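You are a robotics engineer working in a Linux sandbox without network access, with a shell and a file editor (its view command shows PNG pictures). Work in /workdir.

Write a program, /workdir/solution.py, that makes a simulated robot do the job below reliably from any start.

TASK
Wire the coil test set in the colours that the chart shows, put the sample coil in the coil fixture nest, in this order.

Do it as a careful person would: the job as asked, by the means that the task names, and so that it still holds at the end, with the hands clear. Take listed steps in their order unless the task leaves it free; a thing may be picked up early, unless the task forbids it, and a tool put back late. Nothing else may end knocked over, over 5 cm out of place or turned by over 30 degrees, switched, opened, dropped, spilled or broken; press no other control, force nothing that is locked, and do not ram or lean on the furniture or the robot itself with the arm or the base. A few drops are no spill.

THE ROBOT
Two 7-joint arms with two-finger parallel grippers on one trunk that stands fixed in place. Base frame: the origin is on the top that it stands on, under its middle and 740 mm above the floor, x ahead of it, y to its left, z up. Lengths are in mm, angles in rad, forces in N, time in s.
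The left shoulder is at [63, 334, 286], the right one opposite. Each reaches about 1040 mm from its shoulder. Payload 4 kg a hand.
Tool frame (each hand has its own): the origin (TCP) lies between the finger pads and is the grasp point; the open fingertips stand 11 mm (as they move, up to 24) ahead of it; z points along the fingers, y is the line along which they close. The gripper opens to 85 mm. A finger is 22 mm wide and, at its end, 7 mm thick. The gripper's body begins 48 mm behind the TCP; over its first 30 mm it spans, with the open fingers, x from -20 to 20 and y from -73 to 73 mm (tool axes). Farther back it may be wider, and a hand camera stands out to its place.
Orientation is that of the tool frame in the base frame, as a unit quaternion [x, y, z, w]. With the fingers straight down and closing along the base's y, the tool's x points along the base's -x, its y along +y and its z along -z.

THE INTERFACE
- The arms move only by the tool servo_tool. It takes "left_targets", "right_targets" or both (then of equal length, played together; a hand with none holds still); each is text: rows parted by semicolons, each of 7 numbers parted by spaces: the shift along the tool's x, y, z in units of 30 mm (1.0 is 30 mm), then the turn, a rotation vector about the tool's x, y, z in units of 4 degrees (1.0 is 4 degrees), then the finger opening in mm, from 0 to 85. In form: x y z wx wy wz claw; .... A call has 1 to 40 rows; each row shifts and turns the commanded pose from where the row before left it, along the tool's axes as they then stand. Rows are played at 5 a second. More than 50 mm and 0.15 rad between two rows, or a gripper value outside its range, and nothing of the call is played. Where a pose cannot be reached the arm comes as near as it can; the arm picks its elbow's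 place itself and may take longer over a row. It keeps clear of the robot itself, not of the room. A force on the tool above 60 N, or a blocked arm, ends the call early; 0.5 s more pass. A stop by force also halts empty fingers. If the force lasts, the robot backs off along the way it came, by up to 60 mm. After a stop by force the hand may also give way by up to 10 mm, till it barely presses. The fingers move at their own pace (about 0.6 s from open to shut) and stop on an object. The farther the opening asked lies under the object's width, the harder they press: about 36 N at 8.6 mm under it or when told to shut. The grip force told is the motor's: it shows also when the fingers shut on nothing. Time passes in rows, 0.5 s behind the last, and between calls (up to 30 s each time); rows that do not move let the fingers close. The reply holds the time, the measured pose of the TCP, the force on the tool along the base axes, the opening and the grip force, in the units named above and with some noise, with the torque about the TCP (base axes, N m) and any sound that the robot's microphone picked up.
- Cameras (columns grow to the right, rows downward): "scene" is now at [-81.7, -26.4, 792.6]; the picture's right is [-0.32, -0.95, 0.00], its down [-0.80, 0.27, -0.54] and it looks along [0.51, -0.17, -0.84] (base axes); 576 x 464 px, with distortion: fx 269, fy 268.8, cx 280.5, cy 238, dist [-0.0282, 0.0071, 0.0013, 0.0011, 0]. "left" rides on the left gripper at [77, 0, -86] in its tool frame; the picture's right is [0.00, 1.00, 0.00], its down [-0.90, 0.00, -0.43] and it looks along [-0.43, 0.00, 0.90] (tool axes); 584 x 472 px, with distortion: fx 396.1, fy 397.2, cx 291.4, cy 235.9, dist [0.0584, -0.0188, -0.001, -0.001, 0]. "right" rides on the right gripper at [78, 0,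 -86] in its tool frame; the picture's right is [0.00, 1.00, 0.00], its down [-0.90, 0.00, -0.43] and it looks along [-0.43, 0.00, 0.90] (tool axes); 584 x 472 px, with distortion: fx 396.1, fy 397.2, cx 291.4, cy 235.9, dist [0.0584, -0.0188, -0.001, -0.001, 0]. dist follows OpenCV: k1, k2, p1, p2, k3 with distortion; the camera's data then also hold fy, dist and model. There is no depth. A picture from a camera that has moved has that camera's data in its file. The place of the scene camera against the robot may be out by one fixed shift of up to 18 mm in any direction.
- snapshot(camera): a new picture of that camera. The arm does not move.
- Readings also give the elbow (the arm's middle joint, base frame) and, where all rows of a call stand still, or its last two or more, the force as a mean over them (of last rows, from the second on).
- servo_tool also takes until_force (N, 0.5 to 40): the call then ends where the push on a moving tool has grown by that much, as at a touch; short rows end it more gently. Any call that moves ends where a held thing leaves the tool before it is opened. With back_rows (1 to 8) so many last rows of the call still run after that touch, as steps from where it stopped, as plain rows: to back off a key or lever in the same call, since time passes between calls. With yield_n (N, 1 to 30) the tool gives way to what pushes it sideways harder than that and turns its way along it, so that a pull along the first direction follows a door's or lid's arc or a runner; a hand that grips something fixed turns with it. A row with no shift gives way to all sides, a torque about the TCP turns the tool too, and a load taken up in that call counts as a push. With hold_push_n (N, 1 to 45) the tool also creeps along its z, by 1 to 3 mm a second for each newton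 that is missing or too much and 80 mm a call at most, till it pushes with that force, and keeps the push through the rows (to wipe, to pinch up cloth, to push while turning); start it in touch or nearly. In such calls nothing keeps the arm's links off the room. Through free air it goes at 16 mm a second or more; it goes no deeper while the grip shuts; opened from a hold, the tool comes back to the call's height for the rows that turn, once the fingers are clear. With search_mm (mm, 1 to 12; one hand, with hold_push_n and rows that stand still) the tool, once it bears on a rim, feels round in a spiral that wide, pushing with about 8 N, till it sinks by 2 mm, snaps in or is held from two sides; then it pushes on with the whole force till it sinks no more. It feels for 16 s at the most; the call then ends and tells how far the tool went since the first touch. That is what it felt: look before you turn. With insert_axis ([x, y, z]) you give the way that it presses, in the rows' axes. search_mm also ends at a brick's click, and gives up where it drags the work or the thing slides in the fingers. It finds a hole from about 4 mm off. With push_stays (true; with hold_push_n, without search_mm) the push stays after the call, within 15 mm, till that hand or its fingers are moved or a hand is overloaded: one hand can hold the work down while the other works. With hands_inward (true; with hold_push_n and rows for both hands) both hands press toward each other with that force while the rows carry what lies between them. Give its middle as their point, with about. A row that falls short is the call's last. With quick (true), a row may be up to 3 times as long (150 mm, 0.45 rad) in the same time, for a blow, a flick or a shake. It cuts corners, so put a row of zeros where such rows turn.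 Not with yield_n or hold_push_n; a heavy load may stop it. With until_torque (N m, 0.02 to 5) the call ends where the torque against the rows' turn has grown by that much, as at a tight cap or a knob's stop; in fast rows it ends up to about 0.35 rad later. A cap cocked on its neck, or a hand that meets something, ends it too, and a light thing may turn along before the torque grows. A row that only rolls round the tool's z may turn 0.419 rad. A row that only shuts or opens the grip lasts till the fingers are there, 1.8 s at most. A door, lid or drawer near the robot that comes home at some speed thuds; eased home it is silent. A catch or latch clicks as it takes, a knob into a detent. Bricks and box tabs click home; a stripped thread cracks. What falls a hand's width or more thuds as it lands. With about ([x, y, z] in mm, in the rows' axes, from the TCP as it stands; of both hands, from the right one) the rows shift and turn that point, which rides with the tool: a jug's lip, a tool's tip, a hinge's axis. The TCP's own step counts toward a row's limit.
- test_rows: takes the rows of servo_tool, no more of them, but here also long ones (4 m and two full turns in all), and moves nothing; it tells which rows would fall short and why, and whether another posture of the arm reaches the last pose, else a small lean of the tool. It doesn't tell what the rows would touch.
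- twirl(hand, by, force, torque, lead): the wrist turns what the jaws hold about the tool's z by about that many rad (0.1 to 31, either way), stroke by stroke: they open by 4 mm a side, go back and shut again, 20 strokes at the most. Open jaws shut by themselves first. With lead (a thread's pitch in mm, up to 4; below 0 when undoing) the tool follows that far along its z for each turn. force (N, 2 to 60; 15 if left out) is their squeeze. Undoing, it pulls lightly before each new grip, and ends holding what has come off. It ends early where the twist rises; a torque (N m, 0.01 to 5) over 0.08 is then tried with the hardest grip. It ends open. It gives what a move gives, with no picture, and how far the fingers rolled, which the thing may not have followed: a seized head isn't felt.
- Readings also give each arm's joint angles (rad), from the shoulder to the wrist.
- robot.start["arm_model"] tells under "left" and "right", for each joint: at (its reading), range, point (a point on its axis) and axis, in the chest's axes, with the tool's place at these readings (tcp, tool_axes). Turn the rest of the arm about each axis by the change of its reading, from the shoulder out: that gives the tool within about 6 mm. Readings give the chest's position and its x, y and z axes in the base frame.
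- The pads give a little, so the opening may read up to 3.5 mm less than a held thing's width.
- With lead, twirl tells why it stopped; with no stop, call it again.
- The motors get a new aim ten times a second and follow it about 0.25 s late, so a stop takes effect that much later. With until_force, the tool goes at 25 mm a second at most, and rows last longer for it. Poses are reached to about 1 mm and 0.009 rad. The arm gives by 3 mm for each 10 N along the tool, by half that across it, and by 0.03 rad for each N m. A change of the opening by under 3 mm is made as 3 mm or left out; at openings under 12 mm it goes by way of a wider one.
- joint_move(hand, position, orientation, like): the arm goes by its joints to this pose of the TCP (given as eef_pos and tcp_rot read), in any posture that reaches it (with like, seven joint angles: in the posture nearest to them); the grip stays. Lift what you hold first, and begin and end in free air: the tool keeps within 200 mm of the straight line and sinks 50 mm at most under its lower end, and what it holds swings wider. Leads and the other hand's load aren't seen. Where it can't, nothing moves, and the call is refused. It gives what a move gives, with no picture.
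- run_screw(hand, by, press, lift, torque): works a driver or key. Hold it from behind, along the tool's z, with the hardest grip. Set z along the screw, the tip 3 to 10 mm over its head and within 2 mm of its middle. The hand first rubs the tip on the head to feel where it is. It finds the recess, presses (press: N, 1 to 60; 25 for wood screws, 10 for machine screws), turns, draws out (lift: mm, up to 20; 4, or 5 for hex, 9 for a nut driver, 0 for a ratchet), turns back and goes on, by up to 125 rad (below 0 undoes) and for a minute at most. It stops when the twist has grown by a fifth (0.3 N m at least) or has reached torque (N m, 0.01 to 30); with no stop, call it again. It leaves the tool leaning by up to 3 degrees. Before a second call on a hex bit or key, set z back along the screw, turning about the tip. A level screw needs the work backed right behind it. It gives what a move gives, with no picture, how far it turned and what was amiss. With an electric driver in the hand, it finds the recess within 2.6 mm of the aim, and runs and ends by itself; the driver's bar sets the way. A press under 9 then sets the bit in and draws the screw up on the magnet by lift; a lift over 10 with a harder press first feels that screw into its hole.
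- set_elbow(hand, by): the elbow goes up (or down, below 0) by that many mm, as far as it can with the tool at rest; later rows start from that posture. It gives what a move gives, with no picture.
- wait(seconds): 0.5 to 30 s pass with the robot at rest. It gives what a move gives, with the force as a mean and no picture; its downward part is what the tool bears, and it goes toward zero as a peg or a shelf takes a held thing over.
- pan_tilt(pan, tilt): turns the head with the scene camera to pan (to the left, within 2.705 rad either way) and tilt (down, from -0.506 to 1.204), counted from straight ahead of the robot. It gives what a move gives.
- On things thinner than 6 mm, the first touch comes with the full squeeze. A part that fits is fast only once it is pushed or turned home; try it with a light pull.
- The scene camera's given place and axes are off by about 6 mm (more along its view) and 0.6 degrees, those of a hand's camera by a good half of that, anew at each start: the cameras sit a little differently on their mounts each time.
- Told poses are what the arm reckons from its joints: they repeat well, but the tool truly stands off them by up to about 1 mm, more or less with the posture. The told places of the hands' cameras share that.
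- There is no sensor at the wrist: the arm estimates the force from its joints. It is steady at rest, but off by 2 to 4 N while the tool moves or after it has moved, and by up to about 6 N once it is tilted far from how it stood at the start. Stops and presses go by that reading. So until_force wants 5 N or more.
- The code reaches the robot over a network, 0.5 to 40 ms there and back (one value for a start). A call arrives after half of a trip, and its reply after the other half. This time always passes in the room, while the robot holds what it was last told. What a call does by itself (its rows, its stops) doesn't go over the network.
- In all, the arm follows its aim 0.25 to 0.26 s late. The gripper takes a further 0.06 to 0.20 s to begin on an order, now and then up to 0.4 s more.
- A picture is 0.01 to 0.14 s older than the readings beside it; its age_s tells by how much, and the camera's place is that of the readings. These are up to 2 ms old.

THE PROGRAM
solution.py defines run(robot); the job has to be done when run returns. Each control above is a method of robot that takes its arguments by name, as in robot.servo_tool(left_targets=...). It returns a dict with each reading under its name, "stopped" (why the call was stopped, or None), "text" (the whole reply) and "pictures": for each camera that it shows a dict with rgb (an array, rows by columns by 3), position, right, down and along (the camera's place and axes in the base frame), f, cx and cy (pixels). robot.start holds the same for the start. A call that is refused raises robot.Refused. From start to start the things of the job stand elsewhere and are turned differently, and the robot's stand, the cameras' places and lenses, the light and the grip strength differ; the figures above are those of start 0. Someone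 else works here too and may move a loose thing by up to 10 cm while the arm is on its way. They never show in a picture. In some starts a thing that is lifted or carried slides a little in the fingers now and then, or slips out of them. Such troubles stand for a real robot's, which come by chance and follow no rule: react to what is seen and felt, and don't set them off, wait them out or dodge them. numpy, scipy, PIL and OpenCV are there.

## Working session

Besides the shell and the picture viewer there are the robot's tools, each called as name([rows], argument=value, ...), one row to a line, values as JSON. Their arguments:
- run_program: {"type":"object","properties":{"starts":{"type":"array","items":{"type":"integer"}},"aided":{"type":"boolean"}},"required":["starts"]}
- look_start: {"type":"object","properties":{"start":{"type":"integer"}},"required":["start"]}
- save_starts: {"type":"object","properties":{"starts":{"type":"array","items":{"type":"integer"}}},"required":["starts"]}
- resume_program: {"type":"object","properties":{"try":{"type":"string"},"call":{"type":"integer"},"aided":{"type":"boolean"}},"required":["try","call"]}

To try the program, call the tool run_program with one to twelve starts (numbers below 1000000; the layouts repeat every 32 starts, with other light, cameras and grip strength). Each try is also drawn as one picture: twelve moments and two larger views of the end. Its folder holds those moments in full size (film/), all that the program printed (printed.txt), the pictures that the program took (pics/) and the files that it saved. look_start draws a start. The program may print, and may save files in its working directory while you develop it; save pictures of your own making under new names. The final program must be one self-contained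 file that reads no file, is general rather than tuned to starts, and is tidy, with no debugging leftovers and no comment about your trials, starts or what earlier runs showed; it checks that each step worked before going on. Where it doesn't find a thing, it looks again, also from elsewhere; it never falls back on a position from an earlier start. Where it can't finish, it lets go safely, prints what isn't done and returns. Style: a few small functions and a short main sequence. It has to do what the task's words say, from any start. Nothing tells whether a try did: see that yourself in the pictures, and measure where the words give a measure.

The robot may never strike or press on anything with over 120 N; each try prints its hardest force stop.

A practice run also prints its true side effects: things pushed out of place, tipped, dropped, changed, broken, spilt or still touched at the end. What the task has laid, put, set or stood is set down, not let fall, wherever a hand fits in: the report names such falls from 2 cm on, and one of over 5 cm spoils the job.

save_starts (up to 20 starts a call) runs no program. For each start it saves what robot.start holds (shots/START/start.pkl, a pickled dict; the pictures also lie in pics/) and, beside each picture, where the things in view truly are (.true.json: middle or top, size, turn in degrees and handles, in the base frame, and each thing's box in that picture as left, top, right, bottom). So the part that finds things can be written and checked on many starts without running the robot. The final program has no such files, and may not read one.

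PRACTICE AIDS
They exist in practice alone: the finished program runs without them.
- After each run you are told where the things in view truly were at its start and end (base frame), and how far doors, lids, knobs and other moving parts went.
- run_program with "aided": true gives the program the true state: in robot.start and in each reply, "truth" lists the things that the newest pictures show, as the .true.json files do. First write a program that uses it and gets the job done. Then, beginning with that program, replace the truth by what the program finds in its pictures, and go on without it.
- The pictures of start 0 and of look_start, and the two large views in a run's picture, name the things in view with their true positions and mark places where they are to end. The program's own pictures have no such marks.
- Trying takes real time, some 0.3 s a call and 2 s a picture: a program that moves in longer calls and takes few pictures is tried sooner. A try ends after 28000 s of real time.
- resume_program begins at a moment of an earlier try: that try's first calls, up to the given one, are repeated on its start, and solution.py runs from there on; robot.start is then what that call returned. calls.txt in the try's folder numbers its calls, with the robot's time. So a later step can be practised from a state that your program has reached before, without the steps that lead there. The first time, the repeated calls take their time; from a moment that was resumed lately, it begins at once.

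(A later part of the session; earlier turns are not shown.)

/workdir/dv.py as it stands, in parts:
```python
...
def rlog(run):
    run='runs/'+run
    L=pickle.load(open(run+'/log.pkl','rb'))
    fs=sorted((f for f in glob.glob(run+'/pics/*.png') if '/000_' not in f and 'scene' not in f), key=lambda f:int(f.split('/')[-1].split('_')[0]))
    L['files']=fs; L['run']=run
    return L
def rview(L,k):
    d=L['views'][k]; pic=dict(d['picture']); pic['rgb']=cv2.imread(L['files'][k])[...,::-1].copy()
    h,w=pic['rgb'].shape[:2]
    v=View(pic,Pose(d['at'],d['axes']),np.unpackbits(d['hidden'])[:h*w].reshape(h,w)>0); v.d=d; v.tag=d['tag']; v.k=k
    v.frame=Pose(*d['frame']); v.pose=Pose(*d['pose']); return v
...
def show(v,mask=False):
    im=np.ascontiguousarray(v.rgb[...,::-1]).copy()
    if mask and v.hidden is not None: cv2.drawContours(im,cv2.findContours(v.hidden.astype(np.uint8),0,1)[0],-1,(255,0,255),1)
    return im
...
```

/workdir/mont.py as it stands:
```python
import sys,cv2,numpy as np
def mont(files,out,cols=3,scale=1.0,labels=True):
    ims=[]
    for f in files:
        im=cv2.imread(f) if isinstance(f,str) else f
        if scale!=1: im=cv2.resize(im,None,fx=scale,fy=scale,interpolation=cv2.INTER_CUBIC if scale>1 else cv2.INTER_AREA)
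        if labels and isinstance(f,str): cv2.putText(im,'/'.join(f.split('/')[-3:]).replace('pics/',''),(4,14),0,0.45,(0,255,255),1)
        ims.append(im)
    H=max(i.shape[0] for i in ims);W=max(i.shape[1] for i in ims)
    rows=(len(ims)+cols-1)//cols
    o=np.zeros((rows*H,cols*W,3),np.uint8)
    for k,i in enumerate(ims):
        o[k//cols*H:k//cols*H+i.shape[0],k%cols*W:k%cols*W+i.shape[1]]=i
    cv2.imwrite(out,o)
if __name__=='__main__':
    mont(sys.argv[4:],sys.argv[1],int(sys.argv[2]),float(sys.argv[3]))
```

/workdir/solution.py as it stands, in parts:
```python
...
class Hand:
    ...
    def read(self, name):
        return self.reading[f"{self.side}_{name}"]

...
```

```bash
cd /workdir && cat src/e_survey.py src/f_plan.py
```

```text
# ---------------------------------------------------------------- what is on the bench

BENCH = Grid.flat((-640, -340), (640, 200), 4.0, 1.0)
STANDING, LYING = (Grid.flat((-620, -310), (620, 130), z, 2.0) for z in (0.0, PLUG_HALF_WIDTH))
ARM_FOOT_RADIUS, POLE_RADIUS = 52.0, 70.0
BENCH_EDGE = -280.0
WORK_MIDDLE = vec(-80, -160, 0)
WORK_AREA = vec(-400, -262, 0), vec(400, -50, 0)  # corners of the part of the bench where plugs are laid


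@dataclass
class TestSet:
    sockets: np.ndarray
    colours: list  # what the chart asks for at each socket
    nest: np.ndarray
    posts: list  # the places and radii of the robot's own parts that stand on the bench

    @property
    def cases(self):
        """Two corners of the box round the row of instruments."""
        return vec(self.sockets[0, 0] - 47, -0.5, 0), vec(self.sockets[-1, 0] + 47, 400, CASE_TOP)

    def seat(self, socket, gap=0.0):
        """A plug in a socket, or so far out of it."""
        return Plug(self.colours[socket], self.sockets[socket] - (PLUG_HALF_LENGTH + gap) * INWARD, np.pi / 2)

    def pair(self, colour):
        """The two sockets of a lead, the one farther from the middle first."""
        return sorted((k for k, wanted in enumerate(self.colours) if wanted == colour),
                      key=lambda k: -abs(self.sockets[k, 0] - WORK_MIDDLE[0]))

    def under_loops(self, colours, point):
        """Whether a point is inside or under the loop that one of some leads makes once it is wired."""
        spans = (np.sort(self.sockets[self.pair(colour), 0]) for colour in colours)
        return any(left - 25 < point[0] < right + 25 and point[1] > (right - left) / 3 - 300 for left, right in spans)


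@dataclass
class Sight:
    loose: list  # plugs that lie on the bench
    plugged: dict  # socket: the plug that sits in it
    coil: np.ndarray
    cables: dict  # colour: mask on BENCH

    @property
    def plugs(self):
        return self.loose + list(self.plugged.values())

    def with_ends_in(self, count):
        """The colours of the leads that have so many plugs in sockets."""
        return [colour for colour in COLOURS if sum(plug.colour == colour for plug in self.plugged.values()) == count]

    def unplugged(self, plug):
        return replace(self, plugged={socket: other for socket, other in self.plugged.items() if other is not plug})


def study_test_set(hand):
    """Find the sockets and the nest, and read the chart."""
    sockets = find_sockets(hand)
    colours, nest, middle = None, None, vec(sockets[4:8, 0].mean(), FIXTURE_HALF_DEPTH, NEST_FLOOR)
    for x, y, z, lean in ((-50, -90, 220, 65), (-30, -130, 220, 65), (-70, -50, 240, 65), (0, -90, 260, 55)):
        if colours is None and hand.travel(Pose(vec(x, y, z), attitude(np.pi / 2, np.radians(lean)))):
            colours = chart_colours(hand.look())
    for height in (190, 240, 300):
        view = hand.look_from(middle + height * UP, middle, (60, 90, 120)) if nest is None else None
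        nest = nest if view is None else fit_nest(view, middle)
    if colours is None or nest is None:
        raise Unfinished("the chart wasn't read" if colours is None else "the nest wasn't found")
    foot, pole = hand.frame.inverse()([hand.foot, np.zeros(3)])
    return TestSet(sockets, colours, nest, [(foot, ARM_FOOT_RADIUS), (pole, POLE_RADIUS)])


def plug_hull(plug, margin=0.0):
    half = PLUG_HALF_WIDTH + margin
    return plug.pose(lattice((-PLUG_HALF_LENGTH - margin, PLUG_HALF_LENGTH + margin), (-half, half), (-half, half)))


def views_of_socket(views, test_set, socket):
    """The pictures that show the place of a socket's plug."""
    return [view for view in views if view.sees(test_set.seat(socket).at - np.outer((0, 12, 30), INWARD)).all()]


def spot_plugged(views, test_set, sockets):
    """The plugs that sit in some of the given sockets, fully or in part."""
    plugged, gaps = {}, np.arange(-2.0, 15.0)
    for socket in sockets:
        places = np.array([test_set.seat(socket, gap).at for gap in gaps])
        scores = [seated_likeness(view, test_set.colours[socket], places)
                  for view in views_of_socket(views, test_set, socket)]
        if not scores or np.mean(scores, axis=0).max() > 0.45:
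            plugged[socket] = test_set.seat(socket)
    return plugged


def measure_gap(views, test_set, socket):
    """How far a socket's plug stands out from its seat; infinite if no plug is seen there."""
    gaps, views = np.arange(-2.0, 15.0), views_of_socket(views, test_set, socket)
    scores = [np.mean([edge_contrast(view, test_set.seat(socket, gap), 0.3) for view in views] or 0) for gap in gaps]
    return gaps[np.argmax(scores)] if max(scores) > 0.2 else np.inf


def cable_masks(views):
    """Where the leads of each colour lie, without the wide green of the floor."""
    cables, points = {}, BENCH.points()
    for colour in COLOURS:
        inks = [np.zeros(BENCH.shape)] + [view.sample(view.inks[colour], points) for view in views]
        cables[colour] = np.any([(ink > 0.6) & (cv2.blur(ink, (35, 35)) < 0.45) for ink in inks], axis=0)
    return cables


def make_out(views, test_set, used):
    """What some pictures from above show, given the sockets that a plug was brought to."""
    views = [view.without(view.box(*test_set.cases)) for view in views]
    likeness, coil = max((spot_coil(view, STANDING) for view in views), key=lambda pair: pair[0], default=(0, None))
    coil = coil if likeness > 0.55 else None
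    if coil is not None:
        views = [view.without(view.outline(coil_hull(coil, 8))) for view in views]
    plugged, loose = spot_plugged(views, test_set, used), []
    views = [view.without(np.any([view.hidden] + [view.outline(plug_hull(plug, 2)) for plug in plugged.values()], 0))
             for view in views]
    for plug in sorted((plug for view in views for plug in spot_plugs(view, LYING)), key=lambda plug: -plug.score):
        same = [other for other in loose + list(plugged.values()) if other.colour == plug.colour]
        apart = all(norm(plug.at - post) > radius for post, radius in test_set.posts)
        if apart and len(same) < 2 and all(norm(plug.at - other.at) > 20 for other in same):
            loose.append(plug)
    return Sight(loose, plugged, coil, cable_masks(views))


def cable_ink(sight, colour):
    return cv2.GaussianBlur(np.float32(grown(sight.cables[colour], 3)), (0, 0), 1.5)


def trace_cable(sight, plug):
    """Points 5 mm apart from a plug's middle along its cable, as far as that can be followed."""
    ink, heading = cable_ink(sight, plug.colour), plug.heading + np.pi
    track = list(plug.pose(lattice(range(0, -26, -5), (0,), (0,))))
    kinks, bends = lattice(np.linspace(-0.3, 0.3, 13), np.linspace(-0.15, 0.15, 9)).T[..., None]
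    turns = kinks + bends * np.arange(8)
    while len(track) < 105:
        arcs = track[-1] + np.cumsum(5 * np.stack([np.cos(heading + turns), np.sin(heading + turns), 0 * turns], -1), 1)
        scores = ink[BENCH.cells(arcs)].mean(-1) - (kinks ** 2 + 4 * bends ** 2)[:, 0]
        best = np.argmax(scores)
        if scores[best] < 0.2:
            break
        track.append(arcs[best, 0])
        heading += turns[best, 0]
    return np.array(track) * (1, 1, 0)


def cable_tracks(sight, colour):
    """The course of a loose lead from each end; where no plug is seen, as found from its straightest piece."""
    tracks = [trace_cable(sight, plug) for plug in sight.loose if plug.colour == colour]
    points = BENCH.points()[sight.cables[colour]][::20]
    points = points[(np.abs(points[:, 0]) < 400) & (points[:, 1] > BENCH_EDGE + 10) & (points[:, 1] < -10)]
    if tracks or not len(points):
        return tracks
    headings = np.radians(range(0, 180, 5))
    pieces = points[:, None, None] + [np.outer(range(-50, 51, 5), level(heading)) for heading in headings]
    scores = cable_ink(sight, colour)[BENCH.cells(pieces)].mean(-1)
    point, way = np.unravel_index(np.argmax(scores), scores.shape)
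    back, forth = (trace_cable(sight, Plug(colour, points[point], headings[way] + half)) for half in (0, np.pi))
    return [np.vstack([first[::-1], second[1:]]) for first, second in ((back, forth), (forth, back))]


def survey(hand, test_set, used):
    """Look the bench over from above, and again from elsewhere while something is missing."""
    stops = [(-300, -130), (0, -130), (300, -130)]
    stops = stops if hand.aim.at[0] < 0 else stops[::-1]
    stops += [(450, -50), (-450, -50), (430, -220), (-430, -220), (140, -60), (-170, -60), (0, -240)]
    views = []
    hand.grip(OPEN)
    for count, (x, y) in enumerate(stops, 1):
        view = hand.look_from(vec(x, y, 420), vec(x, y, 0), range(0, 360, 90 if count <= 3 else 30))
        views += [view] if view else []
        if count in (3, 5, 7, len(stops)):
            sight = make_out(views, test_set, used)
            if len(sight.plugs) == SOCKET_COUNT and sight.coil is not None:
                break
    return sight


def standing_out(hand, test_set):
    """The sockets whose plugs don't look fully seated from close by."""
    stops = np.linspace(test_set.sockets[0, 0] - 20, test_set.sockets[-1, 0] + 20, 6)
    views = [hand.look_from(vec(x, -60, 230), vec(x, -25, 30), range(0, 360, 90)) for x in stops]
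    views = [view.without(view.box(*test_set.cases)) for view in views if view]
    say("gaps", [float(measure_gap(views, test_set, socket)) for socket in range(SOCKET_COUNT)])
    return {socket for socket in range(SOCKET_COUNT) if measure_gap(views, test_set, socket) > 2.5}


def look_closely(hand, point, across, distance=200.0):
    """Pictures of a point from above, from either side of it."""
    views = [hand.look_from(point + distance * UP + side * across, point) for side in (0.27 * distance, -0.27 * distance)]
    return [view for view in views if view]


class Relief:
    """The heights of what is on the bench, without a plug that is to be taken or the loose parts of one lead."""

    def __init__(self, test_set, sight, target=None, without=None):
        self.heights = np.zeros(BENCH.shape, np.float32)
        self.add_cables({colour: mask for colour, mask in sight.cables.items() if colour != without}, sight, target)
        for plug in sight.plugs:
            if plug is not target and (plug.colour != without or plug not in sight.loose):
                self.add(plug_hull(plug, 1.0), plug.at[2] + PLUG_HALF_WIDTH)
                self.add(plug.pose(lattice((-28, 33), (-3, 3), (0,))), plug.at[2] + 3)
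        low, high = test_set.cases
        self.add(lattice((low[0] - 2, high[0] + 2), (low[1] - 2, high[1]), (0,)), CASE_TOP + 2)
        if sight.coil is not None:
            self.add(sight.coil + circle(COIL_RADIUS + 12, 0), COIL_HEIGHT + 5)
        for post, radius in test_set.posts:
            self.add(post + circle(radius + 8, 0), 400.0)

    @staticmethod
    def patch(points):
        mask = np.zeros(BENCH.shape, np.uint8)
        return cv2.fillConvexPoly(mask, cv2.convexHull(np.int32(BENCH.cells(points)[::-1]).T.copy()), 1) > 0

    def add(self, points, height):
        mask = self.patch(points)
        self.heights[mask] = np.maximum(self.heights[mask], height)

    def add_cables(self, cables, sight, target):
        for colour, mask in cables.items():
            shadows = np.zeros(BENCH.shape, bool)
            for plug in sight.loose:
                if plug.colour == colour:
                    mask = mask & ~self.patch(plug_hull(plug, 9.0 if colour == "black" else 5.0))
                elif colour == "black":
                    shadows |= self.patch(plug_hull(plug, 13.0))
            if colour == "black":
                mask = ndimage.binary_propagation(opened(mask, 3) & ~shadows, mask=opened(mask, 3))
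            points = BENCH.point(*np.nonzero(mask))
            heights = np.full(len(points), 2 * CABLE_RADIUS)
            for plug in sight.plugged.values():  # a cable sinks slowly from its socket
                if plug.colour == colour:
                    heights = np.maximum(heights, plug.at[2] + 8 - norm((points - plug.at)[:, :2]) / 5)
            if target:
                over = mask[BENCH.cells(target.pose(lattice(range(-14, 15), (-1, 0, 1), (0,))))].sum() > 5
                near = self.patch(plug_hull(target, 15.0))[mask]
                heights = np.maximum(heights, near * (target.at[2] + (PLUG_HALF_WIDTH if over else -5)))
            self.heights[mask] = np.maximum(self.heights[mask], heights)

    def room(self, points):
        """How far the points can sink before one of them touches something."""
        return np.min(points[..., 2] - self.heights[BENCH.cells(points)], axis=-1)

    def clearance(self):
        """How far each spot of the work area is from anything, up to 30 mm; tall things count as wider."""
        taken = (self.heights > 0) | grown(self.heights > 35, 65) | ~self.patch(lattice(*np.transpose(WORK_AREA)))
        return np.minimum(ndimage.distance_transform_edt(~taken) * BENCH.step, 30.0)


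# ---------------------------------------------------------------- choosing grasps

HOVER = 60 * UP  # from here the fingers come down on a thing
CARRY_Z = 88.0  # the hand carries a plug at this height
STAND_OFF = PIN_LENGTH + 9  # from this far out a plug feels for its socket
HANG_Z = 590.0  # a lead that is held at this height hangs clear of all on the bench
DROOP = 45.0  # how far a hanging lead stands out behind its plug
LAID_LENGTH = 410.0  # how far along the bench a lead reaches from a socket
PEEL_Y = -190.0  # leads are lifted this far from the instruments
CABLE_OPENING = 18.0
THREADING_COST = 2.5  # for taking hold of a lead inside another's loop
PLUG_SIDE = lattice(range(-13, 14, 2), (0,), (-3, -1.5, 0, 1.5, 3))


@dataclass
class Grasp:
    cost: float
    tool: Pose = None
    opening: float = None
    held: Pose = None  # the plug in tool axes, once the fingers are shut


@cache
def sweep_points(opening, width):
    """Points on the hand, close together where the fingertips sweep as they shut on a width."""
    reach, across = tip_reach(width), np.arange(width / 2 + 2.5, opening / 2 + FINGER_THICKNESS + 1.6, 1.5)
    tips = lattice(np.arange(-12, 13, 3), np.r_[across, -across], (reach,))
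    edges = lattice((-12, 12), np.r_[across, -across], (reach - 4, reach - 8, reach - 13))
    return np.vstack([tips, edges, hand_points(opening)])


def as_held(tool, plug):
    """A plug's pose in tool axes once the fingers have shut on it."""
    local = tool.inverse() @ plug.pose
    axis = local.axes[:, 0] * (1, 0, 1) / norm(local.axes[:, 0] * (1, 0, 1))
    across = vec(0, np.sign(local.axes[1, 1]), 0)
    return Pose(local.at * (1, 0, 1), np.column_stack([axis, across, np.cross(axis, across)]))


def tool_at(plug, held, roll=0.0):
    """The tool pose that puts the held plug so, rolled about its pin."""
    return plug.pose @ Pose(np.zeros(3), turn((roll, 0, 0))) @ held.inverse()


def between(poses, count=3):
    """The poses after the first, with some more on the way from each to the next."""
    return [start.toward(end, k / count) for start, end in zip(poses, poses[1:]) for k in range(1, count + 1)]


def carry_path(start, goal):
    """Tool poses that lead from the bench up, across and down to a goal."""
    first, last = (pose.at_height(CARRY_Z) for pose in (start, goal - 40 * INWARD))
    return [first, *between([first, last], 4), goal - 12 * INWARD, goal]


def landing_spot(relief, start):
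    """A free spot for the end of a lead that is laid out from a place, past the middle of the bench."""
    free, side = relief.clearance(), np.sign(WORK_MIDDLE[0] - start[0])

    def crowding(spot):
        line = spot + side * lattice(range(-70, 31, 5), (0,), (0,))
        return abs(spot[1] - WORK_MIDDLE[1]) / 8 - free[BENCH.cells(line)].mean()
    return min((vec(start[0] + side * LAID_LENGTH, y, 0) for y in range(-90, -201, -10)), key=crowding)


def lift_places(start, far_end, threaded):
    """Where to lift a lead to, the best first: over its far part, or straight up where that is through a loop."""
    return [vec(start[0] + share * (far_end[0] - start[0]), PEEL_Y, 0)
            for share in ((0.0, 0.1, 0.2, 0.3) if threaded else (0.7, 0.5, 0.3))]


def hanging_poses(hand, held, places, low):
    """The best tool poses, with their costs, in which the held lead hangs over a place and that lead to a low pose."""
    ways, turns = [], np.radians(lattice((0, 45, -45, 90, -90, 135, -135), (0, 20, 40, 60)))
    for (rank, place), (turned, pitch) in product(enumerate(places), turns):
        heading = heading_of((low @ held).axes[:, 0]) + turned
        pose = tool_at(Plug("", place + HANG_Z * UP + DROOP * np.cos(pitch) * level(heading), heading, pitch), held)
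        ways.append((0.7 * rank + abs(pitch - 0.5) + 0.3 * abs(turned) + hand.plan(low, *between([low, pose]))[0], pose))
    return sorted(ways, key=lambda way: way[0])[:14]


def hang_path(hand, held, first, places, spot, last):
    """Tool poses that lift the held lead till it hangs free over a spot, from where it can be laid out to a last pose."""
    best, nearer = (np.inf, None), np.sign(last.at[0] - spot[0]) * lattice((0, 50, 100, 150), (0,), (0,))
    for (rise, lifted), (fall, moved) in product(hanging_poses(hand, held, places, first),
                                                 hanging_poses(hand, held, spot + nearer, last)):
        if rise + fall < best[0]:
            path = [first, *between([first, lifted, moved])]
            cost = rise + fall + hand.plan(*path, *between([moved, last]))[0]
            best = (cost, path) if cost < best[0] else best
    return best[1]


def plan_insertion(hand, relief, seat, held, start):
    """The cost and the tool pose of the best way to seat a plug that is held at `start`."""
    best = np.inf, None
    for roll in np.radians([0, 12, -12, 24, -24, 36, -36]):
        tool = tool_at(seat, held, roll)
        if 1.5 * abs(roll) < best[0] and relief.room(tool(hand_points(24.0))) > 1:
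            cost = 1.5 * abs(roll) + hand.plan(start, *carry_path(start, tool - STAND_OFF * INWARD), tool)[0]
            best = (cost, tool) if cost < best[0] else best
    return best


def fit_fingers(relief, plug, axes, skew):
    """The best place for the fingers on a plug with the tool's axes given."""
    best, reach = Grasp(np.inf), tip_reach(2 * PLUG_HALF_WIDTH)
    least = 2 * PLUG_HALF_WIDTH / np.cos(skew) + 2 * FINGER_HALF_WIDTH * np.tan(abs(skew))
    for (spare, narrow), along in product(((13, 0.0), (7, 0.3), (4, 1.0)), (-4, -8, 0, -12, 4, 8)):
        opening = float(round(least + spare))
        pad = Pose(plug.pose((along, 0, 0)), axes) @ Pose(vec(0, 0, 5 - reach), np.eye(3))
        rise = max(1.2 - relief.room(pad(sweep_points(opening, 2 * PLUG_HALF_WIDTH))), -1.0)
        tool = pad + rise * UP
        sides = [tool.inverse()(plug.pose(PLUG_SIDE + (0, side * PLUG_HALF_WIDTH, 0))) for side in (-1, 1)]
        cover = min(np.mean((np.abs(side[:, 0]) < FINGER_HALF_WIDTH) & (side[:, 2] < reach)) for side in sides)
        cost = narrow + 0.03 * abs(along + 4) + 12 * max(0.55 - cover, 0) ** 2 / 0.55
        if cover > 0.2 and cost < best.cost:
            best = Grasp(cost, tool, opening, as_held(tool, plug))
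    return best


def attitudes():
    """Ways to hold the hand to a plug, the plainest first: cost, lean, roll, skew and flip."""
    ways = [(0.012 * abs(lean - 10) + 0.06 * abs(roll) + 0.05 * abs(skew), *np.radians([lean, roll, skew]), flipped)
            for lean, roll, skew, flipped in product(range(0, 51, 10), (0, 12, -12, 18, -18), (0, 18, -18, 35, -35), (0, 1))]
    return sorted(ways)


def plan_grasp(hand, relief, plug, seat=None):
    """The best grasp on a plug; with a seat given, one that also leads there."""
    best = Grasp(np.inf)
    for prior, lean, roll, skew, flipped in attitudes():
        axes = attitude(plug.heading + skew, lean, roll, flipped)
        if prior >= best.cost or hand.plan(Pose(plug.at - 18 * axes[:, 2], axes))[0] + prior >= best.cost:
            continue
        grasp = fit_fingers(relief, plug, axes, skew)
        if grasp.cost + prior < best.cost:
            onward = (plan_insertion(hand, relief, seat, grasp.held, grasp.tool)[0] if seat
                      else hand.plan(grasp.tool + HOVER, grasp.tool)[0])
            grasp.cost += prior + onward
            best = grasp if grasp.cost < best.cost else best
    return best


def cable_grasps(hand, relief, track):
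    """The best way to pinch a cable at each point of its track: cost, index, tool pose, and the cable in tool axes."""
    for k in range(10, min(len(track) - 3, 60), 2):
        heading, ways = heading_of(track[k - 2] - track[k + 2]), []
        for lean, roll, flipped in product((0, 20, -20, 40, -40), (0, 20, -20), (False, True)):
            axes = attitude(heading, np.radians(lean), np.radians(roll), flipped)
            tips = np.vstack([finger_sections(2 * CABLE_RADIUS, side)[0] for side in (-1, 1)]) @ axes.T
            lowest = tips[tips[:, 2] < tips[:, 2].min() + 4].mean(0)
            tool = Pose(track[k] - (lowest[0], lowest[1], tips[:, 2].min() - 0.3), axes)
            if track[k, 1] > BENCH_EDGE and relief.room(tool(sweep_points(CABLE_OPENING, 8.0))) > -1.5:
                ways.append((k / 15 + abs(lean) / 40 + abs(roll) / 15 + hand.plan(tool + HOVER, tool)[0], tool))
        cost, tool = min(ways, key=lambda way: way[0], default=(np.inf, None))
        if cost < np.inf:
            yield cost, k, tool, tool.inverse() @ Plug("", track[k] + CABLE_RADIUS * UP, heading).pose


def plan_hoist(hand, test_set, sight, colour, skip):
    """Tool poses that pinch a lead by its cable, lift it free and lay it along the middle of the bench, or None.

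    So many of the best places to pinch it are passed over as `skip` says.
    """
    relief, wired = Relief(test_set, sight, without=colour), sight.with_ends_in(2)
    ways = [(cost + THREADING_COST * test_set.under_loops(wired, track[k]), k, tool, held, track)
            for track in cable_tracks(sight, colour) for cost, k, tool, held in cable_grasps(hand, relief, track)]
    for _, k, tool, held, track in sorted(ways, key=lambda way: way[0])[min(skip, len(ways) // 2):][:15]:
        side = 1 if (tool @ held).axes[0, 0] > 0 else -1
        end = WORK_MIDDLE[0] + side * max(300 - 5 * k, 50)
        spot = landing_spot(relief, vec(end, 0, 0))
        last = tool_at(Plug("", vec(end, spot[1], 12), heading_of((side, 0))), held)
        places = lift_places(track[k], track[-1], test_set.under_loops(wired, track[k]))
        path = hang_path(hand, held, tool.at_height(CARRY_Z), places, spot, last.at_height(CARRY_Z))
        if path and hand.plan(last)[0] < np.inf and relief.room(last(hand_points(CABLE_OPENING))) > 0:
            return tool, path, [last.at_height(CARRY_Z), last]
    return None


def plan_rake(hand, relief, track):
    """Tool poses for the start and the end of a stroke of the shut fingers that draws a cable off the instruments."""
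    best, points = (np.inf, None), hand_points(SHUT)
    for k, behind, roll, length, flipped in product(range(8, len(track) - 8, 2), (10, 7, 5), (15, 25), (100, 50), (0, 1)):
        axes = attitude(0.0, 0.0, np.radians(roll), flipped)
        edge = vec(0, -np.sign(axes[1, 1]) * FINGER_THICKNESS, tip_reach(SHUT))
        start = Pose(track[k] + (0, behind, 0.3) - axes @ edge, axes)
        end, cost = start - length * INWARD, k / 20 + 10 / behind + 50 / length
        if cost < best[0] and track[k, 1] > -110 and relief.room(start(points)) > 0:
            if min(relief.room(pose(points)) for pose in between([start, end], 20)) > -2 * CABLE_RADIUS:
                best = min(best, (cost + hand.plan(start + HOVER, start, end)[0], (start, end)), key=lambda rake: rake[0])
    return best[1]
```

```bash
cd /workdir && cat src/g_wire.py; cat dv.py | head -80
```

```text
# ---------------------------------------------------------------- handling plugs

PLUG_WIDTHS, CABLE_WIDTHS = (11.0, 14.8), (1.0, 9.0)  # what the shut fingers read on them
SEATING_PUSH, BINDING_PUSH, HARDEST_PUSH = 14.0, 27.0, 40.0


def come_down(hand, tool, opening):
    """Lower the fingers to a pose, feeling for what is under them; True if they got near it."""
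    hover = tool + HOVER
    if not hand.travel(hover, hand.plan(hover, tool)[1]):
        return False
    hand.grip(opening)
    if hand.move(tool + 16 * UP):
        hand.aim = hand.pose
        if not hand.move(tool, until_force=8):
            hand.move(hand.aim + 1.5 * UP)
    return norm(hand.pose.at - tool.at) < 5


def pinch(hand, tool, opening, widths):
    """Come down on a thing and shut the fingers; True if they hold something of the right width."""
    if come_down(hand, tool, opening) and widths[0] < hand.grip(SHUT) < widths[1]:
        return True
    say("no grip", hand.pose.at - tool.at, hand)
    let_go(hand, opening)
    return False


def let_go(hand, opening):
    """Open the fingers, draw them back along themselves and lift the hand."""
    hand.grip(opening)
    clear = hand.aim - 20 * hand.aim.axes[:, 2]
    hand.move(clear, clear + 58 * UP, step=15)


def same_plug(plug, plugs):
    """The same plug as found in other pictures, or None."""
    return next((other for other in plugs if other.colour == plug.colour and norm(other.at - plug.at) < 20), None)


def draw_clear(hand, relief, plug):
    """Draw the held plug back from under what lies over its front, so that this doesn't ride along on the pin."""
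    if relief.heights[BENCH.cells(plug.pose(PLUG_FRONT))].any():
        steps = (hand.aim + 2 * UP - back * level(plug.heading) for back in (10, 20, 30, 40))
        way = list(takewhile(lambda pose: relief.room(pose(hand_points(13.0))) > -2 * CABLE_RADIUS, steps))
        say("draw clear", len(way))
        if way:
            hand.move(*way, until_force=8)


def take_plug(hand, test_set, sight, plug, seat, limit):
    """Look at a plug from close by and take it, if a grasp costs under `limit`; its pose in tool axes, or None."""
    tag("close")
    views = look_closely(hand, plug.at, level(plug.heading + np.pi / 2))
    near = make_out(views, test_set, sight.plugged)
    if same_plug(plug, near.loose) is None:
        say("not seen", plug)
        return None
    others = [same_plug(other, near.loose) or other for other in sight.loose if other is not plug]
    plug = fit_plug(views, same_plug(plug, near.loose))
    relief = Relief(test_set, Sight([plug] + others, sight.plugged, sight.coil if near.coil is None else near.coil,
                                    near.cables), plug)
    grasp = plan_grasp(hand, relief, plug, seat)
    say("grasp", plug, grasp, hand)
    if grasp.cost > limit or not pinch(hand, grasp.tool, grasp.opening, PLUG_WIDTHS):
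        return None
    draw_clear(hand, relief, plug)
    return grasp.held


def unplug(hand, relief, plug, seat):
    """Pull a plug out of its socket, with a grasp that leads to a seat; its pose in tool axes, or None."""
    grasp = plan_grasp(hand, relief, plug, seat)
    say("unplug", plug, grasp, hand)
    if grasp.cost == np.inf or not pinch(hand, grasp.tool, grasp.opening, PLUG_WIDTHS):
        return None
    hand.move(hand.aim - 45 * INWARD, step=4)
    say("unplugged", hand)
    return grasp.held


def hang_free(hand, path):
    """Lift the held lead along a path; where it catches on something, go back. True if it hangs free."""
    if hand.move(*path, until_force=10):
        return True
    passed = np.argmin([norm(pose.at - hand.aim.at) for pose in path])
    say("caught", hand.aim.at, hand)
    hand.move(*path[:max(passed, 1)][::-1], step=20)
    return False


def rocking(hand, aim, socket):
    """Poses that rock the held plug about its socket, the way that it can turn between the fingers."""
    lever = hand.pose.at - socket
    turns = [turn(angle * aim.axes[:, 1]) for angle in (0.11, -0.11)]
    return [Pose(aim.at + rock @ lever - lever, rock @ aim.axes) for rock in turns]


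def press_home(hand, axes, socket, rest):
    """Push a plug whose pin is in its socket, step by step, straight and free of side loads; True if it snapped in.

    `axes` are the tool's with the plug straight, `rest` is the force that the hand read in free air.
    """
    snapped = hand.heard("snap")
    for _ in range(18):
        load, tips = hand.force - rest, hand.pose(finger_sections(hand.width, 1)[0])
        if -load[1] > (SEATING_PUSH if snapped else HARDEST_PUSH) or tips[:, 1].max() > 0:
            break
        straight = hand.aim.axes @ turn(0.7 * turn_between(hand.pose.axes, axes))
        aim = Pose(hand.aim.at + 3.5 * INWARD + load * (0.3, 0, 0.3), straight)
        moved = hand.move(*(rocking(hand, aim, socket) if -load[1] > BINDING_PUSH else []), aim, step=8)
        snapped = snapped or hand.heard("snap")
        if not moved:
            break
    say("press", snapped, _, hand.pose.at, load, hand)
    hand.move(Pose(hand.pose.at, axes))
    return snapped


def insert(hand, goal):
    """From in front of the socket, feel for it with the held plug; True once the pin is in."""
    before = hand.pose
    for search in (6, 11):
        hand.play([[0] * 6 + [SHUT]] * 10, hold_push_n=12, search_mm=search,
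                  insert_axis=(INWARD @ hand.aim.axes).tolist())
        hand.aim = hand.pose
        say("search", hand.pose.at - goal.at, hand.reading.get(f"the {hand.side} tool went since the first touch"), hand)
        if hand.heard("snap") or "sank" in (hand.reading["stopped"] or "") or hand.pose.at[1] > goal.at[1] - 8:
            return True
        hand.move(hand.aim - 18 * INWARD, before, step=10)
    return False


def lay_down(hand, relief, held):
    """Lay the held plug on a free spot near by and let go of it."""
    plug, free = hand.aim @ held, relief.clearance()
    spots = [Plug("", plug.at * (1, 1, 0) + shift, heading_of(plug.axes[:, 0]))
             for shift in lattice(range(-150, 151, 15), range(-150, 61, 15), (PLUG_HALF_WIDTH + 1,))]
    spots.sort(key=lambda spot: norm(spot.at - plug.at) / 12 - free[BENCH.cells(spot.pose(PLUG_LINE))].min())
    for tool in (tool_at(spot, held) for spot in spots[:60]):
        if relief.room(tool(hand_points(24.0))) > -4 and hand.plan(hand.aim, tool)[0] < np.inf:
            hand.move(tool.at_height(max(hand.aim.at[2], 50)), until_force=12)
            break
    hand.move(hand.aim - ((hand.aim @ held).at[2] - PLUG_HALF_WIDTH - 1) * UP, until_force=7)
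    say("laid down", (hand.aim @ held).at, hand)
    let_go(hand, 24.0)


def plug_in(hand, test_set, relief, held, socket, places):
    """Take the held plug to its socket; True if it went home.

    With places to lift it to, the whole lead is first taken up and laid out on top of the others.
    """
    _, goal = plan_insertion(hand, relief, test_set.seat(socket), held, hand.aim)
    way = goal and carry_path(hand.aim, goal - STAND_OFF * INWARD)
    if way and places:
        spot = landing_spot(relief, test_set.sockets[socket])
        path = hang_path(hand, held, way[0], places, spot, way[-3])
        say("hang", spot, path and path[3].at)
        if path:
            way = way[-3:] if hang_free(hand, path) else None
    if way:
        carried, rest = hand.move(*way, until_force=12), hand.force
        say("carried", carried, hand)
        if carried and hand.width > PLUG_WIDTHS[0] and insert(hand, goal):
            snapped = press_home(hand, goal.axes, test_set.sockets[socket], rest)
            if snapped or hand.pose.at[1] > goal.at[1] - 9:
                let_go(hand, 24.0)
                return snapped
            hand.move(hand.aim - 25 * INWARD, step=10)
    if hand.width > PLUG_WIDTHS[0]:
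        lay_down(hand, relief, held)
    else:
        let_go(hand, 24.0)
    return False


def press_again(hand, test_set, sight, socket):
    """Push home a plug that sits in its socket, from behind its shoulders if that can be done.

    Returns whether a plug was seen or felt there.
    """
    tag("again")
    views = look_closely(hand, test_set.seat(socket, 15).at, vec(1, 0, 0))
    gap = measure_gap([view.without(view.box(*test_set.cases)) for view in views], test_set, socket)
    relief = Relief(test_set, sight.unplugged(sight.plugged[socket]))
    say("again", socket, float(gap))
    for back in (23, 4):
        grasp = plan_grasp(hand, relief, test_set.seat(socket, back + (4 if gap == np.inf else gap)))
        if grasp.cost < np.inf and pinch(hand, grasp.tool, grasp.opening, (CABLE_WIDTHS[0], 20.0)):
            press_home(hand, grasp.tool.axes, test_set.sockets[socket], hand.force * INWARD)
            let_go(hand, 24.0)
            return True
    return gap < np.inf


def hoist(hand, tool, path, descent):
    """Pinch a cable, lift its lead free and lay it down again."""
    say("hoist", tool.at, path[3].at, descent[-1].at)
    if pinch(hand, tool, CABLE_OPENING, CABLE_WIDTHS):
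        if not (hang_free(hand, path) and hand.move(*descent, until_force=9)):
            hand.move(hand.aim.at_height(descent[-1].at[2]), until_force=9)
        let_go(hand, CABLE_OPENING)


def rake(hand, start, end):
    """Make a stroke over the bench with the shut fingers."""
    say("rake", start.at, end.at)
    if come_down(hand, start, SHUT):
        hand.move(end, until_force=12)
    let_go(hand, SHUT)


def lay_out_anew(hand, test_set, sight, colour, restarts):
    """Move a loose lead whose plugs can't be taken by its cable; off the instruments first, where it lies against them."""
    plan = plan_hoist(hand, test_set, sight, colour, 2 * restarts)
    if plan:
        return hoist(hand, *plan)
    strokes = (plan_rake(hand, Relief(test_set, sight, without=colour), track) for track in cable_tracks(sight, colour))
    stroke = next(filter(None, strokes), None)
    if stroke:
        rake(hand, *stroke)


# ---------------------------------------------------------------- wiring

RESTART_COST = 3.5  # a grasp that costs more than this is worse than laying the lead out anew
MOST_RESTARTS = 6


@dataclass(eq=False)
class Job:
    """A plug to be taken to a socket. A restart lays a lead out anew: from its seated plug, or else by its cable."""
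    cost: float
    colour: str
    plug: Plug
    socket: int
    restart: bool = False


def restarts_of(colour, setbacks):
    return sum(job.restart and job.colour == colour for job in setbacks)


def lead_jobs(hand, test_set, sight, colour, setbacks):
    """The ways to get on with one lead, given the jobs that were restarts or failed."""
    restarts, pair = restarts_of(colour, setbacks), test_set.pair(colour)
    seated = next((sight.plugged[socket] for socket in pair if socket in sight.plugged), None)
    jobs = [Job(RESTART_COST + 1.5 * restarts, colour, seated, pair[restarts % 2], restart=True)]
    socket = next(socket for socket in pair if socket not in sight.plugged)
    failed = list(takewhile(lambda job: not job.restart, [job for job in setbacks[::-1] if job.colour == colour]))
    for plug in sight.loose:
        if plug.colour == colour:
            cost = plan_grasp(hand, Relief(test_set, sight, plug), plug, test_set.seat(socket)).cost
            jobs.append(Job(cost + sum(1.8 for job in failed if norm(job.plug.at - plug.at) < 150), colour, plug, socket))
    return jobs


def urgency(sight, colour):
    """How much it matters to take a lead early: it lies where seated plugs will shut it in, or near the bench's edge."""
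    lanes = [plug.at[1] for plug in sight.loose if plug.colour == colour] or [0.0]
    return np.clip(max(lanes) / 120 + 0.9, 0, 0.8) + (min(lanes) < BENCH_EDGE + 22)


def next_job(hand, test_set, sight, setbacks):
    """Finish a lead that is begun; else begin one so that the loops will shut in as few plugs as can be."""
    wired, begun = sight.with_ends_in(2), sight.with_ends_in(1)
    jobs = {colour: lead_jobs(hand, test_set, sight, colour, setbacks) for colour in begun or sight.with_ends_in(0)}

    def cost(job, earlier):
        if job.restart or begun:
            return job.cost
        return job.cost * 0.75 ** len(earlier) + THREADING_COST * test_set.under_loops([*wired, *earlier], job.plug.at)

    def trouble(order):
        return sum(min(cost(job, order[:k]) for job in jobs[colour]) + k * urgency(sight, colour)
                   for k, colour in enumerate(order))
    say("costs", {c[:3]: [round(float(job.cost), 1) for job in jobs[c][1:]] for c in jobs}, [c[:3] for c in min(permutations(jobs), key=trouble)])
    return min(jobs[min(permutations(jobs), key=trouble)[0]], key=lambda job: cost(job, ()))


def do_job(hand, test_set, sight, job, restarts):
    """Returns whether a plug was taken to the job's socket, and whether it went home."""
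    if job.plug is None:
        lay_out_anew(hand, test_set, sight, job.colour, restarts)
        return False, False
    ends = [plug.at for plug in sight.loose if plug.colour == job.colour and plug is not job.plug]
    far_end = ends[0] if ends else trace_cable(sight, job.plug)[-1]
    sight, seat = sight.unplugged(job.plug), test_set.seat(job.socket)
    relief = Relief(test_set, sight, without=job.colour)
    if job.restart:
        held, places = unplug(hand, relief, job.plug, seat), lift_places(job.plug.at, far_end, False)
    else:
        held = take_plug(hand, test_set, sight, job.plug, seat, RESTART_COST + 1.5 * restarts + 1)
        threaded = test_set.under_loops(sight.with_ends_in(2), job.plug.at)
        places = lift_places(job.plug.at, far_end, threaded) if job.colour in sight.with_ends_in(0) else None
        say("threaded", threaded)
    return held is not None, held is not None and plug_in(hand, test_set, relief, held, job.socket, places)


def wire(hand, test_set):
    """Put all plugs into their sockets, and see that they are home; returns the last sight of the bench."""
    setbacks, presses = [], np.zeros(SOCKET_COUNT, int)
    used, home = set(), set()  # the sockets that may hold a plug, and those where it was pushed home
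    used, home = set(globals().get("USED", ())), set(globals().get("USED", ()))  # dev
    for _ in range(60):
        tag("survey")
        sight = survey(hand, test_set, used)
        say("survey", sight, hand)
        used = set(sight.plugged)
        home &= used
        if len(home) == SOCKET_COUNT:
            tag("row")
            home -= {socket for socket in standing_out(hand, test_set) if presses[socket] < 3}
            if len(home) == SOCKET_COUNT:
                return sight
        if home != used:
            presses[list(used - home)] += 1
            used = home = home | {socket for socket in used - home if press_again(hand, test_set, sight, socket)}
            continue
        job = next_job(hand, test_set, sight, setbacks)
        restarts = restarts_of(job.colour, setbacks)
        say("job", job.socket, job.plug, float(job.cost), "RESTART " + job.colour if job.restart else "")
        if restarts > MOST_RESTARTS:
            break
        taken, seated = do_job(hand, test_set, sight, job, restarts)
        setbacks += [job] if job.restart or not seated else []
        if taken:
            used, presses[job.socket] = used | {job.socket}, 0
            home = home | {job.socket} if seated else home - {job.socket}
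    raise Unfinished(f"{SOCKET_COUNT - len(home)} plugs aren't in their sockets, nor is the coil in its nest")
import pickle,glob,json,sys,time
from solution import *
from mont import mont
np.set_printoptions(suppress=True,precision=1,linewidth=170)
def rlog(run):
    run='runs/'+run
    L=pickle.load(open(run+'/log.pkl','rb'))
    fs=sorted((f for f in glob.glob(run+'/pics/*.png') if '/000_' not in f and 'scene' not in f), key=lambda f:int(f.split('/')[-1].split('_')[0]))
    L['files']=fs; L['run']=run
    return L
def rview(L,k):
    d=L['views'][k]; pic=dict(d['picture']); pic['rgb']=cv2.imread(L['files'][k])[...,::-1].copy()
    h,w=pic['rgb'].shape[:2]
    v=View(pic,Pose(d['at'],d['axes']),np.unpackbits(d['hidden'])[:h*w].reshape(h,w)>0); v.d=d; v.tag=d['tag']; v.k=k
    v.frame=Pose(*d['frame']); v.pose=Pose(*d['pose']); return v
def views(L,tag=''):
    return [rview(L,k) for k,d in enumerate(L['views']) if d['tag'].startswith(tag)]
def truths(v,name):
    out=[]
    for t in v.d['truth'] or []:
        if name in t['name']:
            h=np.radians(t.get('yaw',0)+90)-heading_of(v.frame.axes[:,0]); at=v.frame.inverse()(vec(*t.get('centre',t.get('top'))))
            out.append((t['name'],at-(3*level(h) if 'plug' in t['name'] else 0),h))
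    return out
def show(v,mask=False):
    im=np.ascontiguousarray(v.rgb[...,::-1]).copy()
    if mask and v.hidden is not None: cv2.drawContours(im,cv2.findContours(v.hidden.astype(np.uint8),0,1)[0],-1,(255,0,255),1)
    return im
PAL={'red':(0,0,255),'yellow':(0,255,255),'green':(0,255,0),'blue':(255,60,0),'black':(255,0,255)}
class _R:
    def __init__(s,L): s.start=L['start']
def setup(L):
    v=rview(L,len(L['views'])-1); return Hand(_R(L),v.d['side'],v.frame),TestSet(**L['extra']['set'])
def group(L,end):
    """the views with one tag that end just before index `end`"""
    k=end-1
    while k>0 and L['views'][k-1]['tag']==L['views'][end-1]['tag'] and L['views'][k]['clock']-L['views'][k-1]['clock']<14: k-=1
    return [rview(L,j) for j in range(k,end)]
def heat(R): return cv2.applyColorMap(np.uint8(np.sqrt(np.clip(R.heights/66,0,1))*255),cv2.COLORMAP_BONE)
def px(p): return np.int32(BENCH.cells(p)[::-1]).T.copy()
```

```bash
cd /workdir && cat > final.py <<'EOF'
"""Builds the clean solution.py from src/ (without logging)."""
import glob,re,py_compile
text=''.join(open(f).read() for f in sorted(glob.glob('src/*.py')))
out=[l for l in text.split('\n') if not re.match(r'\s*(say|tag)\(',l) and not l.rstrip().endswith('# dev')]
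open('solution.py','w').write('\n'.join(out))
py_compile.compile('solution.py',doraise=True)
print(len(out),'lines; longest',max(map(len,out)))
EOF
python3 - <<'EOF'
import pickle
L=pickle.load(open('/workdir/runs/022_start126/log.pkl','rb'))
for s in L['said'][-12:]: print(s[:250])
n=len(L['calls'])
for i,(name,kw,r) in enumerate(L['calls']):
    if i>n-75:
        if isinstance(r,str): print(i,name,'REFUSED',r[:100]); continue
        print(i,name,{k:(v if not isinstance(v,str) else v.count(';')+1) for k,v in kw.items() if k not in('like','orientation')} if name!='joint_move' else '', r.get('left_eef_pos'), r.get('left_gripper_width'), r.get('left_force'), (r.get('stopped') or '')[:100], r.get('heard',''))
EOF
```

```text
v68 job 4 black[ -24.  -190.     6.5] h14 r0 s1.53 1.02 
v70 grasp black[ -24.4 -190.8    6.5] h15 r0 s1.71 cost 1.0 z27.2 open34 zaxis[ 17  -1 -98] held[ 0.3 -0.  21. ] [t1127 #357 w85.3 F[0, -1, -1]  ]
v70 threaded True
v70 carried True [t1155 #365 w13.3 F[0, 0, 0]  ]
v70 search [-0.8 -7.6  0.7] [0.3, -4.8, 0.0] [t1162 #366 w12.8 F[-2, 2, -1] stopped in row 10 (left hand): it sank and bears again, or is held fro ]
v70 press True 7 [-81.5 -20.5  50.5] [ -0. -24.   0.] [t1170 #373 w12.8 F[1, 24, 0]  heard: snap]
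v73 survey loose  | in 0123456789 | coil [ 284. -164.    0.] [t1192 #384 w85.3 F[0, -1, 2]  ]
v79 gaps [2.0, 1.0, 1.0, 1.0, 0.0, 0.0, 0.0, 0.0, -1.0, -1.0]
v81 coil likeness [(0.77, array([ 283., -165.,    0.])), (0.57, array([ 286., -139.,   62.])), (0.88, array([ 283., -165.,    0.])), (0.54, array([ 284., -180.,   62.]))]
v81 coil [ 283.8 -164.7    0. ] 51.00 (array([ 0.6, -0.2, -0.8]), array([ 0.6,  0.3, -0.8]))
v84 coil likeness [(-0.03, array([ 305.3, -184.2,    0. ])), (-0.06, array([ 300.3, -156.2,   62. ])), (0.28, array([ 302.3, -197.2,    0. ])), (0.0, None)]
v84 placed False None
472 joint_move  [158.0, 176.4, 319.8] 85.3 [-0.9, -0.5, 1.8]  
473 snapshot {'camera': 1} None None None  
474 servo_tool {'left_targets': 10} [458.4, 175.1, 320.0] 85.3 [-2.0, -2.4, 0.2]  
475 snapshot {'camera': 1} None None None  
476 joint_move  [703.7, 229.3, 320.8] 85.3 [-2.2, -1.5, 0.1]  
477 snapshot {'camera': 1} None None None  
478 joint_move  [35.3, 198.4, 320.7] 85.3 [-0.8, -1.0, -1.3]  
479 snapshot {'camera': 1} None None None  
480 joint_move  [885.0, 148.7, 307.5] 85.3 [-2.8, -3.3, 0.2]  
481 snapshot {'camera': 1} None None None  
482 joint_move REFUSED it found no way there; nothing moved
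483 joint_move  [409.8, 280.6, 300.0] 85.3 [-0.7, -0.5, -1.2]  
484 joint_move REFUSED it found no way there; nothing moved
485 servo_tool {'left_targets': 15} [179.4, 301.9, 298.6] 85.3 [-1.2, -1.8, 0.1]  
486 joint_move  [-40.4, 282.1, 297.1] 85.3 [-0.6, -2.4, -0.4]  
487 snapshot {'camera': 1} None None None  
488 joint_move  [853.7, 318.5, 312.1] 85.3 [-3.1, -3.4, -0.9]  
489 snapshot {'camera': 1} None None None  
490 joint_move  [270.7, 133.4, 320.7] 85.3 [-0.6, -1.2, -2.4]  
491 snapshot {'camera': 1} None None None  
492 servo_tool {'left_targets': 11} [598.2, 142.4, 311.3] 85.3 [-2.6, -2.0, 0.3]  
493 snapshot {'camera': 1} None None None  
494 servo_tool {'left_targets': 8} [430.9, 292.8, 320.2] 85.3 [-0.4, -0.7, 0.1]  
495 snapshot {'camera': 1} None None None  
496 servo_tool {'left_targets': 1} [431.1, 292.7, 320.1] 85.3 [-0.5, -0.6, 0.2]  
497 joint_move  [157.8, 176.3, 320.6] 85.3 [-1.4, -0.1, -0.1]  
498 snapshot {'camera': 1} None None None  
499 servo_tool {'left_targets': 10} [457.8, 175.0, 320.0] 85.3 [-1.9, -1.3, 0.9]  
500 snapshot {'camera': 1} None None None  
501 joint_move  [704.0, 229.7, 320.6] 85.3 [-0.7, -1.4, -0.8]  
502 snapshot {'camera': 1} None None None  
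503 joint_move  [35.5, 198.6, 320.0] 85.3 [2.0, -0.5, 0.0]  
504 snapshot {'camera': 1} None None None  
505 joint_move  [885.0, 148.3, 307.0] 85.3 [-1.7, -3.0, 0.1]  
506 snapshot {'camera': 1} None None None  
507 joint_move REFUSED it found no way there; nothing moved
508 joint_move  [409.5, 280.8, 299.9] 85.3 [-0.8, -1.9, -1.4]  
509 joint_move REFUSED it found no way there; nothing moved
510 servo_tool {'left_targets': 15} [179.7, 301.3, 298.2] 85.3 [0.4, -2.9, -2.2]  
511 joint_move  [-39.9, 282.2, 297.6] 85.3 [-2.2, -4.0, -0.6]  
512 snapshot {'camera': 1} None None None  
513 joint_move  [854.0, 318.7, 311.4] 85.3 [-2.4, -3.0, -1.5]  
514 snapshot {'camera': 1} None None None  
515 joint_move  [270.7, 133.4, 320.6] 85.3 [-0.4, -1.4, -0.2]  
516 snapshot {'camera': 1} None None None  
517 servo_tool {'left_targets': 11} [597.9, 142.3, 311.6] 85.3 [-2.2, -1.9, -1.6]  
518 snapshot {'camera': 1} None None None  
519 servo_tool {'left_targets': 8} [430.7, 292.9, 320.4] 85.3 [0.5, -1.9, 0.1]  
520 snapshot {'camera': 1} None None None  
521 servo_tool {'left_targets': 1} [431.0, 292.7, 320.3] 85.3 [0.6, -1.8, 0.1]  
522 joint_move  [157.6, 176.2, 320.5] 85.3 [0.3, -1.8, -0.6]  
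523 snapshot {'camera': 1} None None None  
524 servo_tool {'left_targets': 10} [457.8, 175.2, 320.0] 85.3 [-0.2, -2.4, -0.8]  
525 snapshot {'camera': 1} None None None  
526 joint_move  [703.8, 229.3, 320.5] 85.3 [-1.4, 1.0, -2.4]  
527 snapshot {'camera': 1} None None None  
528 joint_move  [35.9, 198.7, 320.0] 85.3 [-1.5, -0.6, -0.3]  
529 snapshot {'camera': 1} None None None  
530 joint_move  [884.6, 148.1, 306.6] 85.3 [-1.3, -2.2, -0.2]  
531 snapshot {'camera': 1} None None None  
532 joint_move REFUSED it found no way there; nothing moved
533 joint_move  [409.6, 280.7, 300.2] 85.3 [1.8, -2.2, 0.4]  
534 joint_move REFUSED it found no way there; nothing moved
535 servo_tool {'left_targets': 15} [179.1, 301.2, 298.4] 85.3 [-1.4, -1.9, -0.6]  
536 joint_move  [-40.0, 281.7, 297.0] 85.3 [-3.4, -4.2, -0.1]  
537 snapshot {'camera': 1} None None None  
538 joint_move  [854.8, 318.5, 311.9] 85.3 [-2.5, -2.6, -0.7]  
539 snapshot {'camera': 1} None None None  
540 joint_move  [270.8, 133.9, 320.5] 85.3 [-2.2, -1.2, 1.0]  
541 snapshot {'camera': 1} None None None  
542 servo_tool {'left_targets': 11} [598.2, 142.4, 312.1] 85.3 [-1.8, -2.6, -2.5]  
543 snapshot {'camera': 1} None None None  
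544 servo_tool {'left_targets': 8} [431.0, 293.0, 320.2] 85.3 [-0.2, -2.2, -0.8]  
545 snapshot {'camera': 1} None None None  
```

```bash
cd /workdir && python3 - <<'EOF'
from dv import *
L=rlog('022_start126')
for i,(name,kw,r) in enumerate(L['calls']):
    if 396<i<418:
        if isinstance(r,str): print(i,name,'REFUSED',r[:100]); continue
        print(i,name,{k:(v if not isinstance(v,str) else v.count(';')+1) for k,v in kw.items() if k not in('like','orientation')} if name!='joint_move' else '', r.get('left_eef_pos'), r.get('left_gripper_width'), r.get('left_force'), (r.get('stopped') or '')[:140], r.get('heard',''))
vs=[rview(L,k) for k in range(79,85)]
cv2.imwrite('v/a.png',np.vstack([np.hstack([show(v,True) for v in vs[:3]]),np.hstack([show(v,True) for v in vs[3:]])]))
print([v.tag for v in vs])
EOF
```

```text
397 servo_tool {'left_targets': 3} [235.3, 87.8, 142.9] 85.3 [-0.2, -0.6, 0.9]  
398 snapshot {'camera': 1} None None None  
399 servo_tool {'left_targets': 7} [174.3, 200.3, 102.7] 85.3 [-1.1, -1.8, -0.1]  
400 snapshot {'camera': 1} None None None  
401 servo_tool {'left_targets': 10} [207.5, 289.2, 108.8] 85.3 [0.2, -0.9, 1.1]  
402 snapshot {'camera': 1} None None None  
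403 servo_tool {'left_targets': 4} [207.2, 289.8, 170.5] 85.3 [-1.2, -0.4, -1.3]  
404 joint_move  [175.4, 265.7, 169.4] 85.3 [-0.3, 1.0, 0.7]  
405 servo_tool {'left_targets': 4} [174.2, 265.0, 100.1] 85.3 [0.4, 1.1, 2.9]  
406 servo_tool {'left_targets': 1} [174.6, 265.3, 100.1] 52.5 [1.1, 0.9, 2.4]  
407 servo_tool {'left_targets': 4} [174.5, 265.2, 55.8] 52.5 [0.3, 2.1, 1.5]  
408 servo_tool {'left_targets': 3, 'until_force': 8} [174.7, 266.0, 39.7] 52.5 [0.9, 0.8, 1.2]  
409 servo_tool {'left_targets': 1} [174.8, 266.0, 40.0] 34.5 [0.2, 0.7, 1.8]  
410 snapshot {'camera': 1} None None None  
411 servo_tool {'left_targets': 17, 'until_force': 12} [175.0, 265.2, 124.3] 0.0 [0.0, 1.6, 1.5] stopped in row 3 (left hand): the held thing left the tool; the commanded pose is now the measured one 
412 servo_tool {'left_targets': 1} [174.9, 265.2, 124.4] 52.5 [0.0, 1.8, 1.3]  
413 servo_tool {'left_targets': 8} [187.0, 261.8, 197.9] 52.5 [1.0, 1.7, 0.4]  
414 servo_tool {'left_targets': 1} [187.0, 261.8, 197.9] 85.3 [0.9, 1.7, 0.4]  
415 joint_move  [187.1, 197.5, 169.7] 85.3 [-3.0, 0.9, 1.0]  
416 servo_tool {'left_targets': 4} [186.8, 197.7, 101.9] 85.3 [-2.2, 0.2, 1.8]  
417 snapshot {'camera': 1} None None None  
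['coil', 'coil', 'coil held', 'coil placed', 'coil placed', 'coil placed']
```

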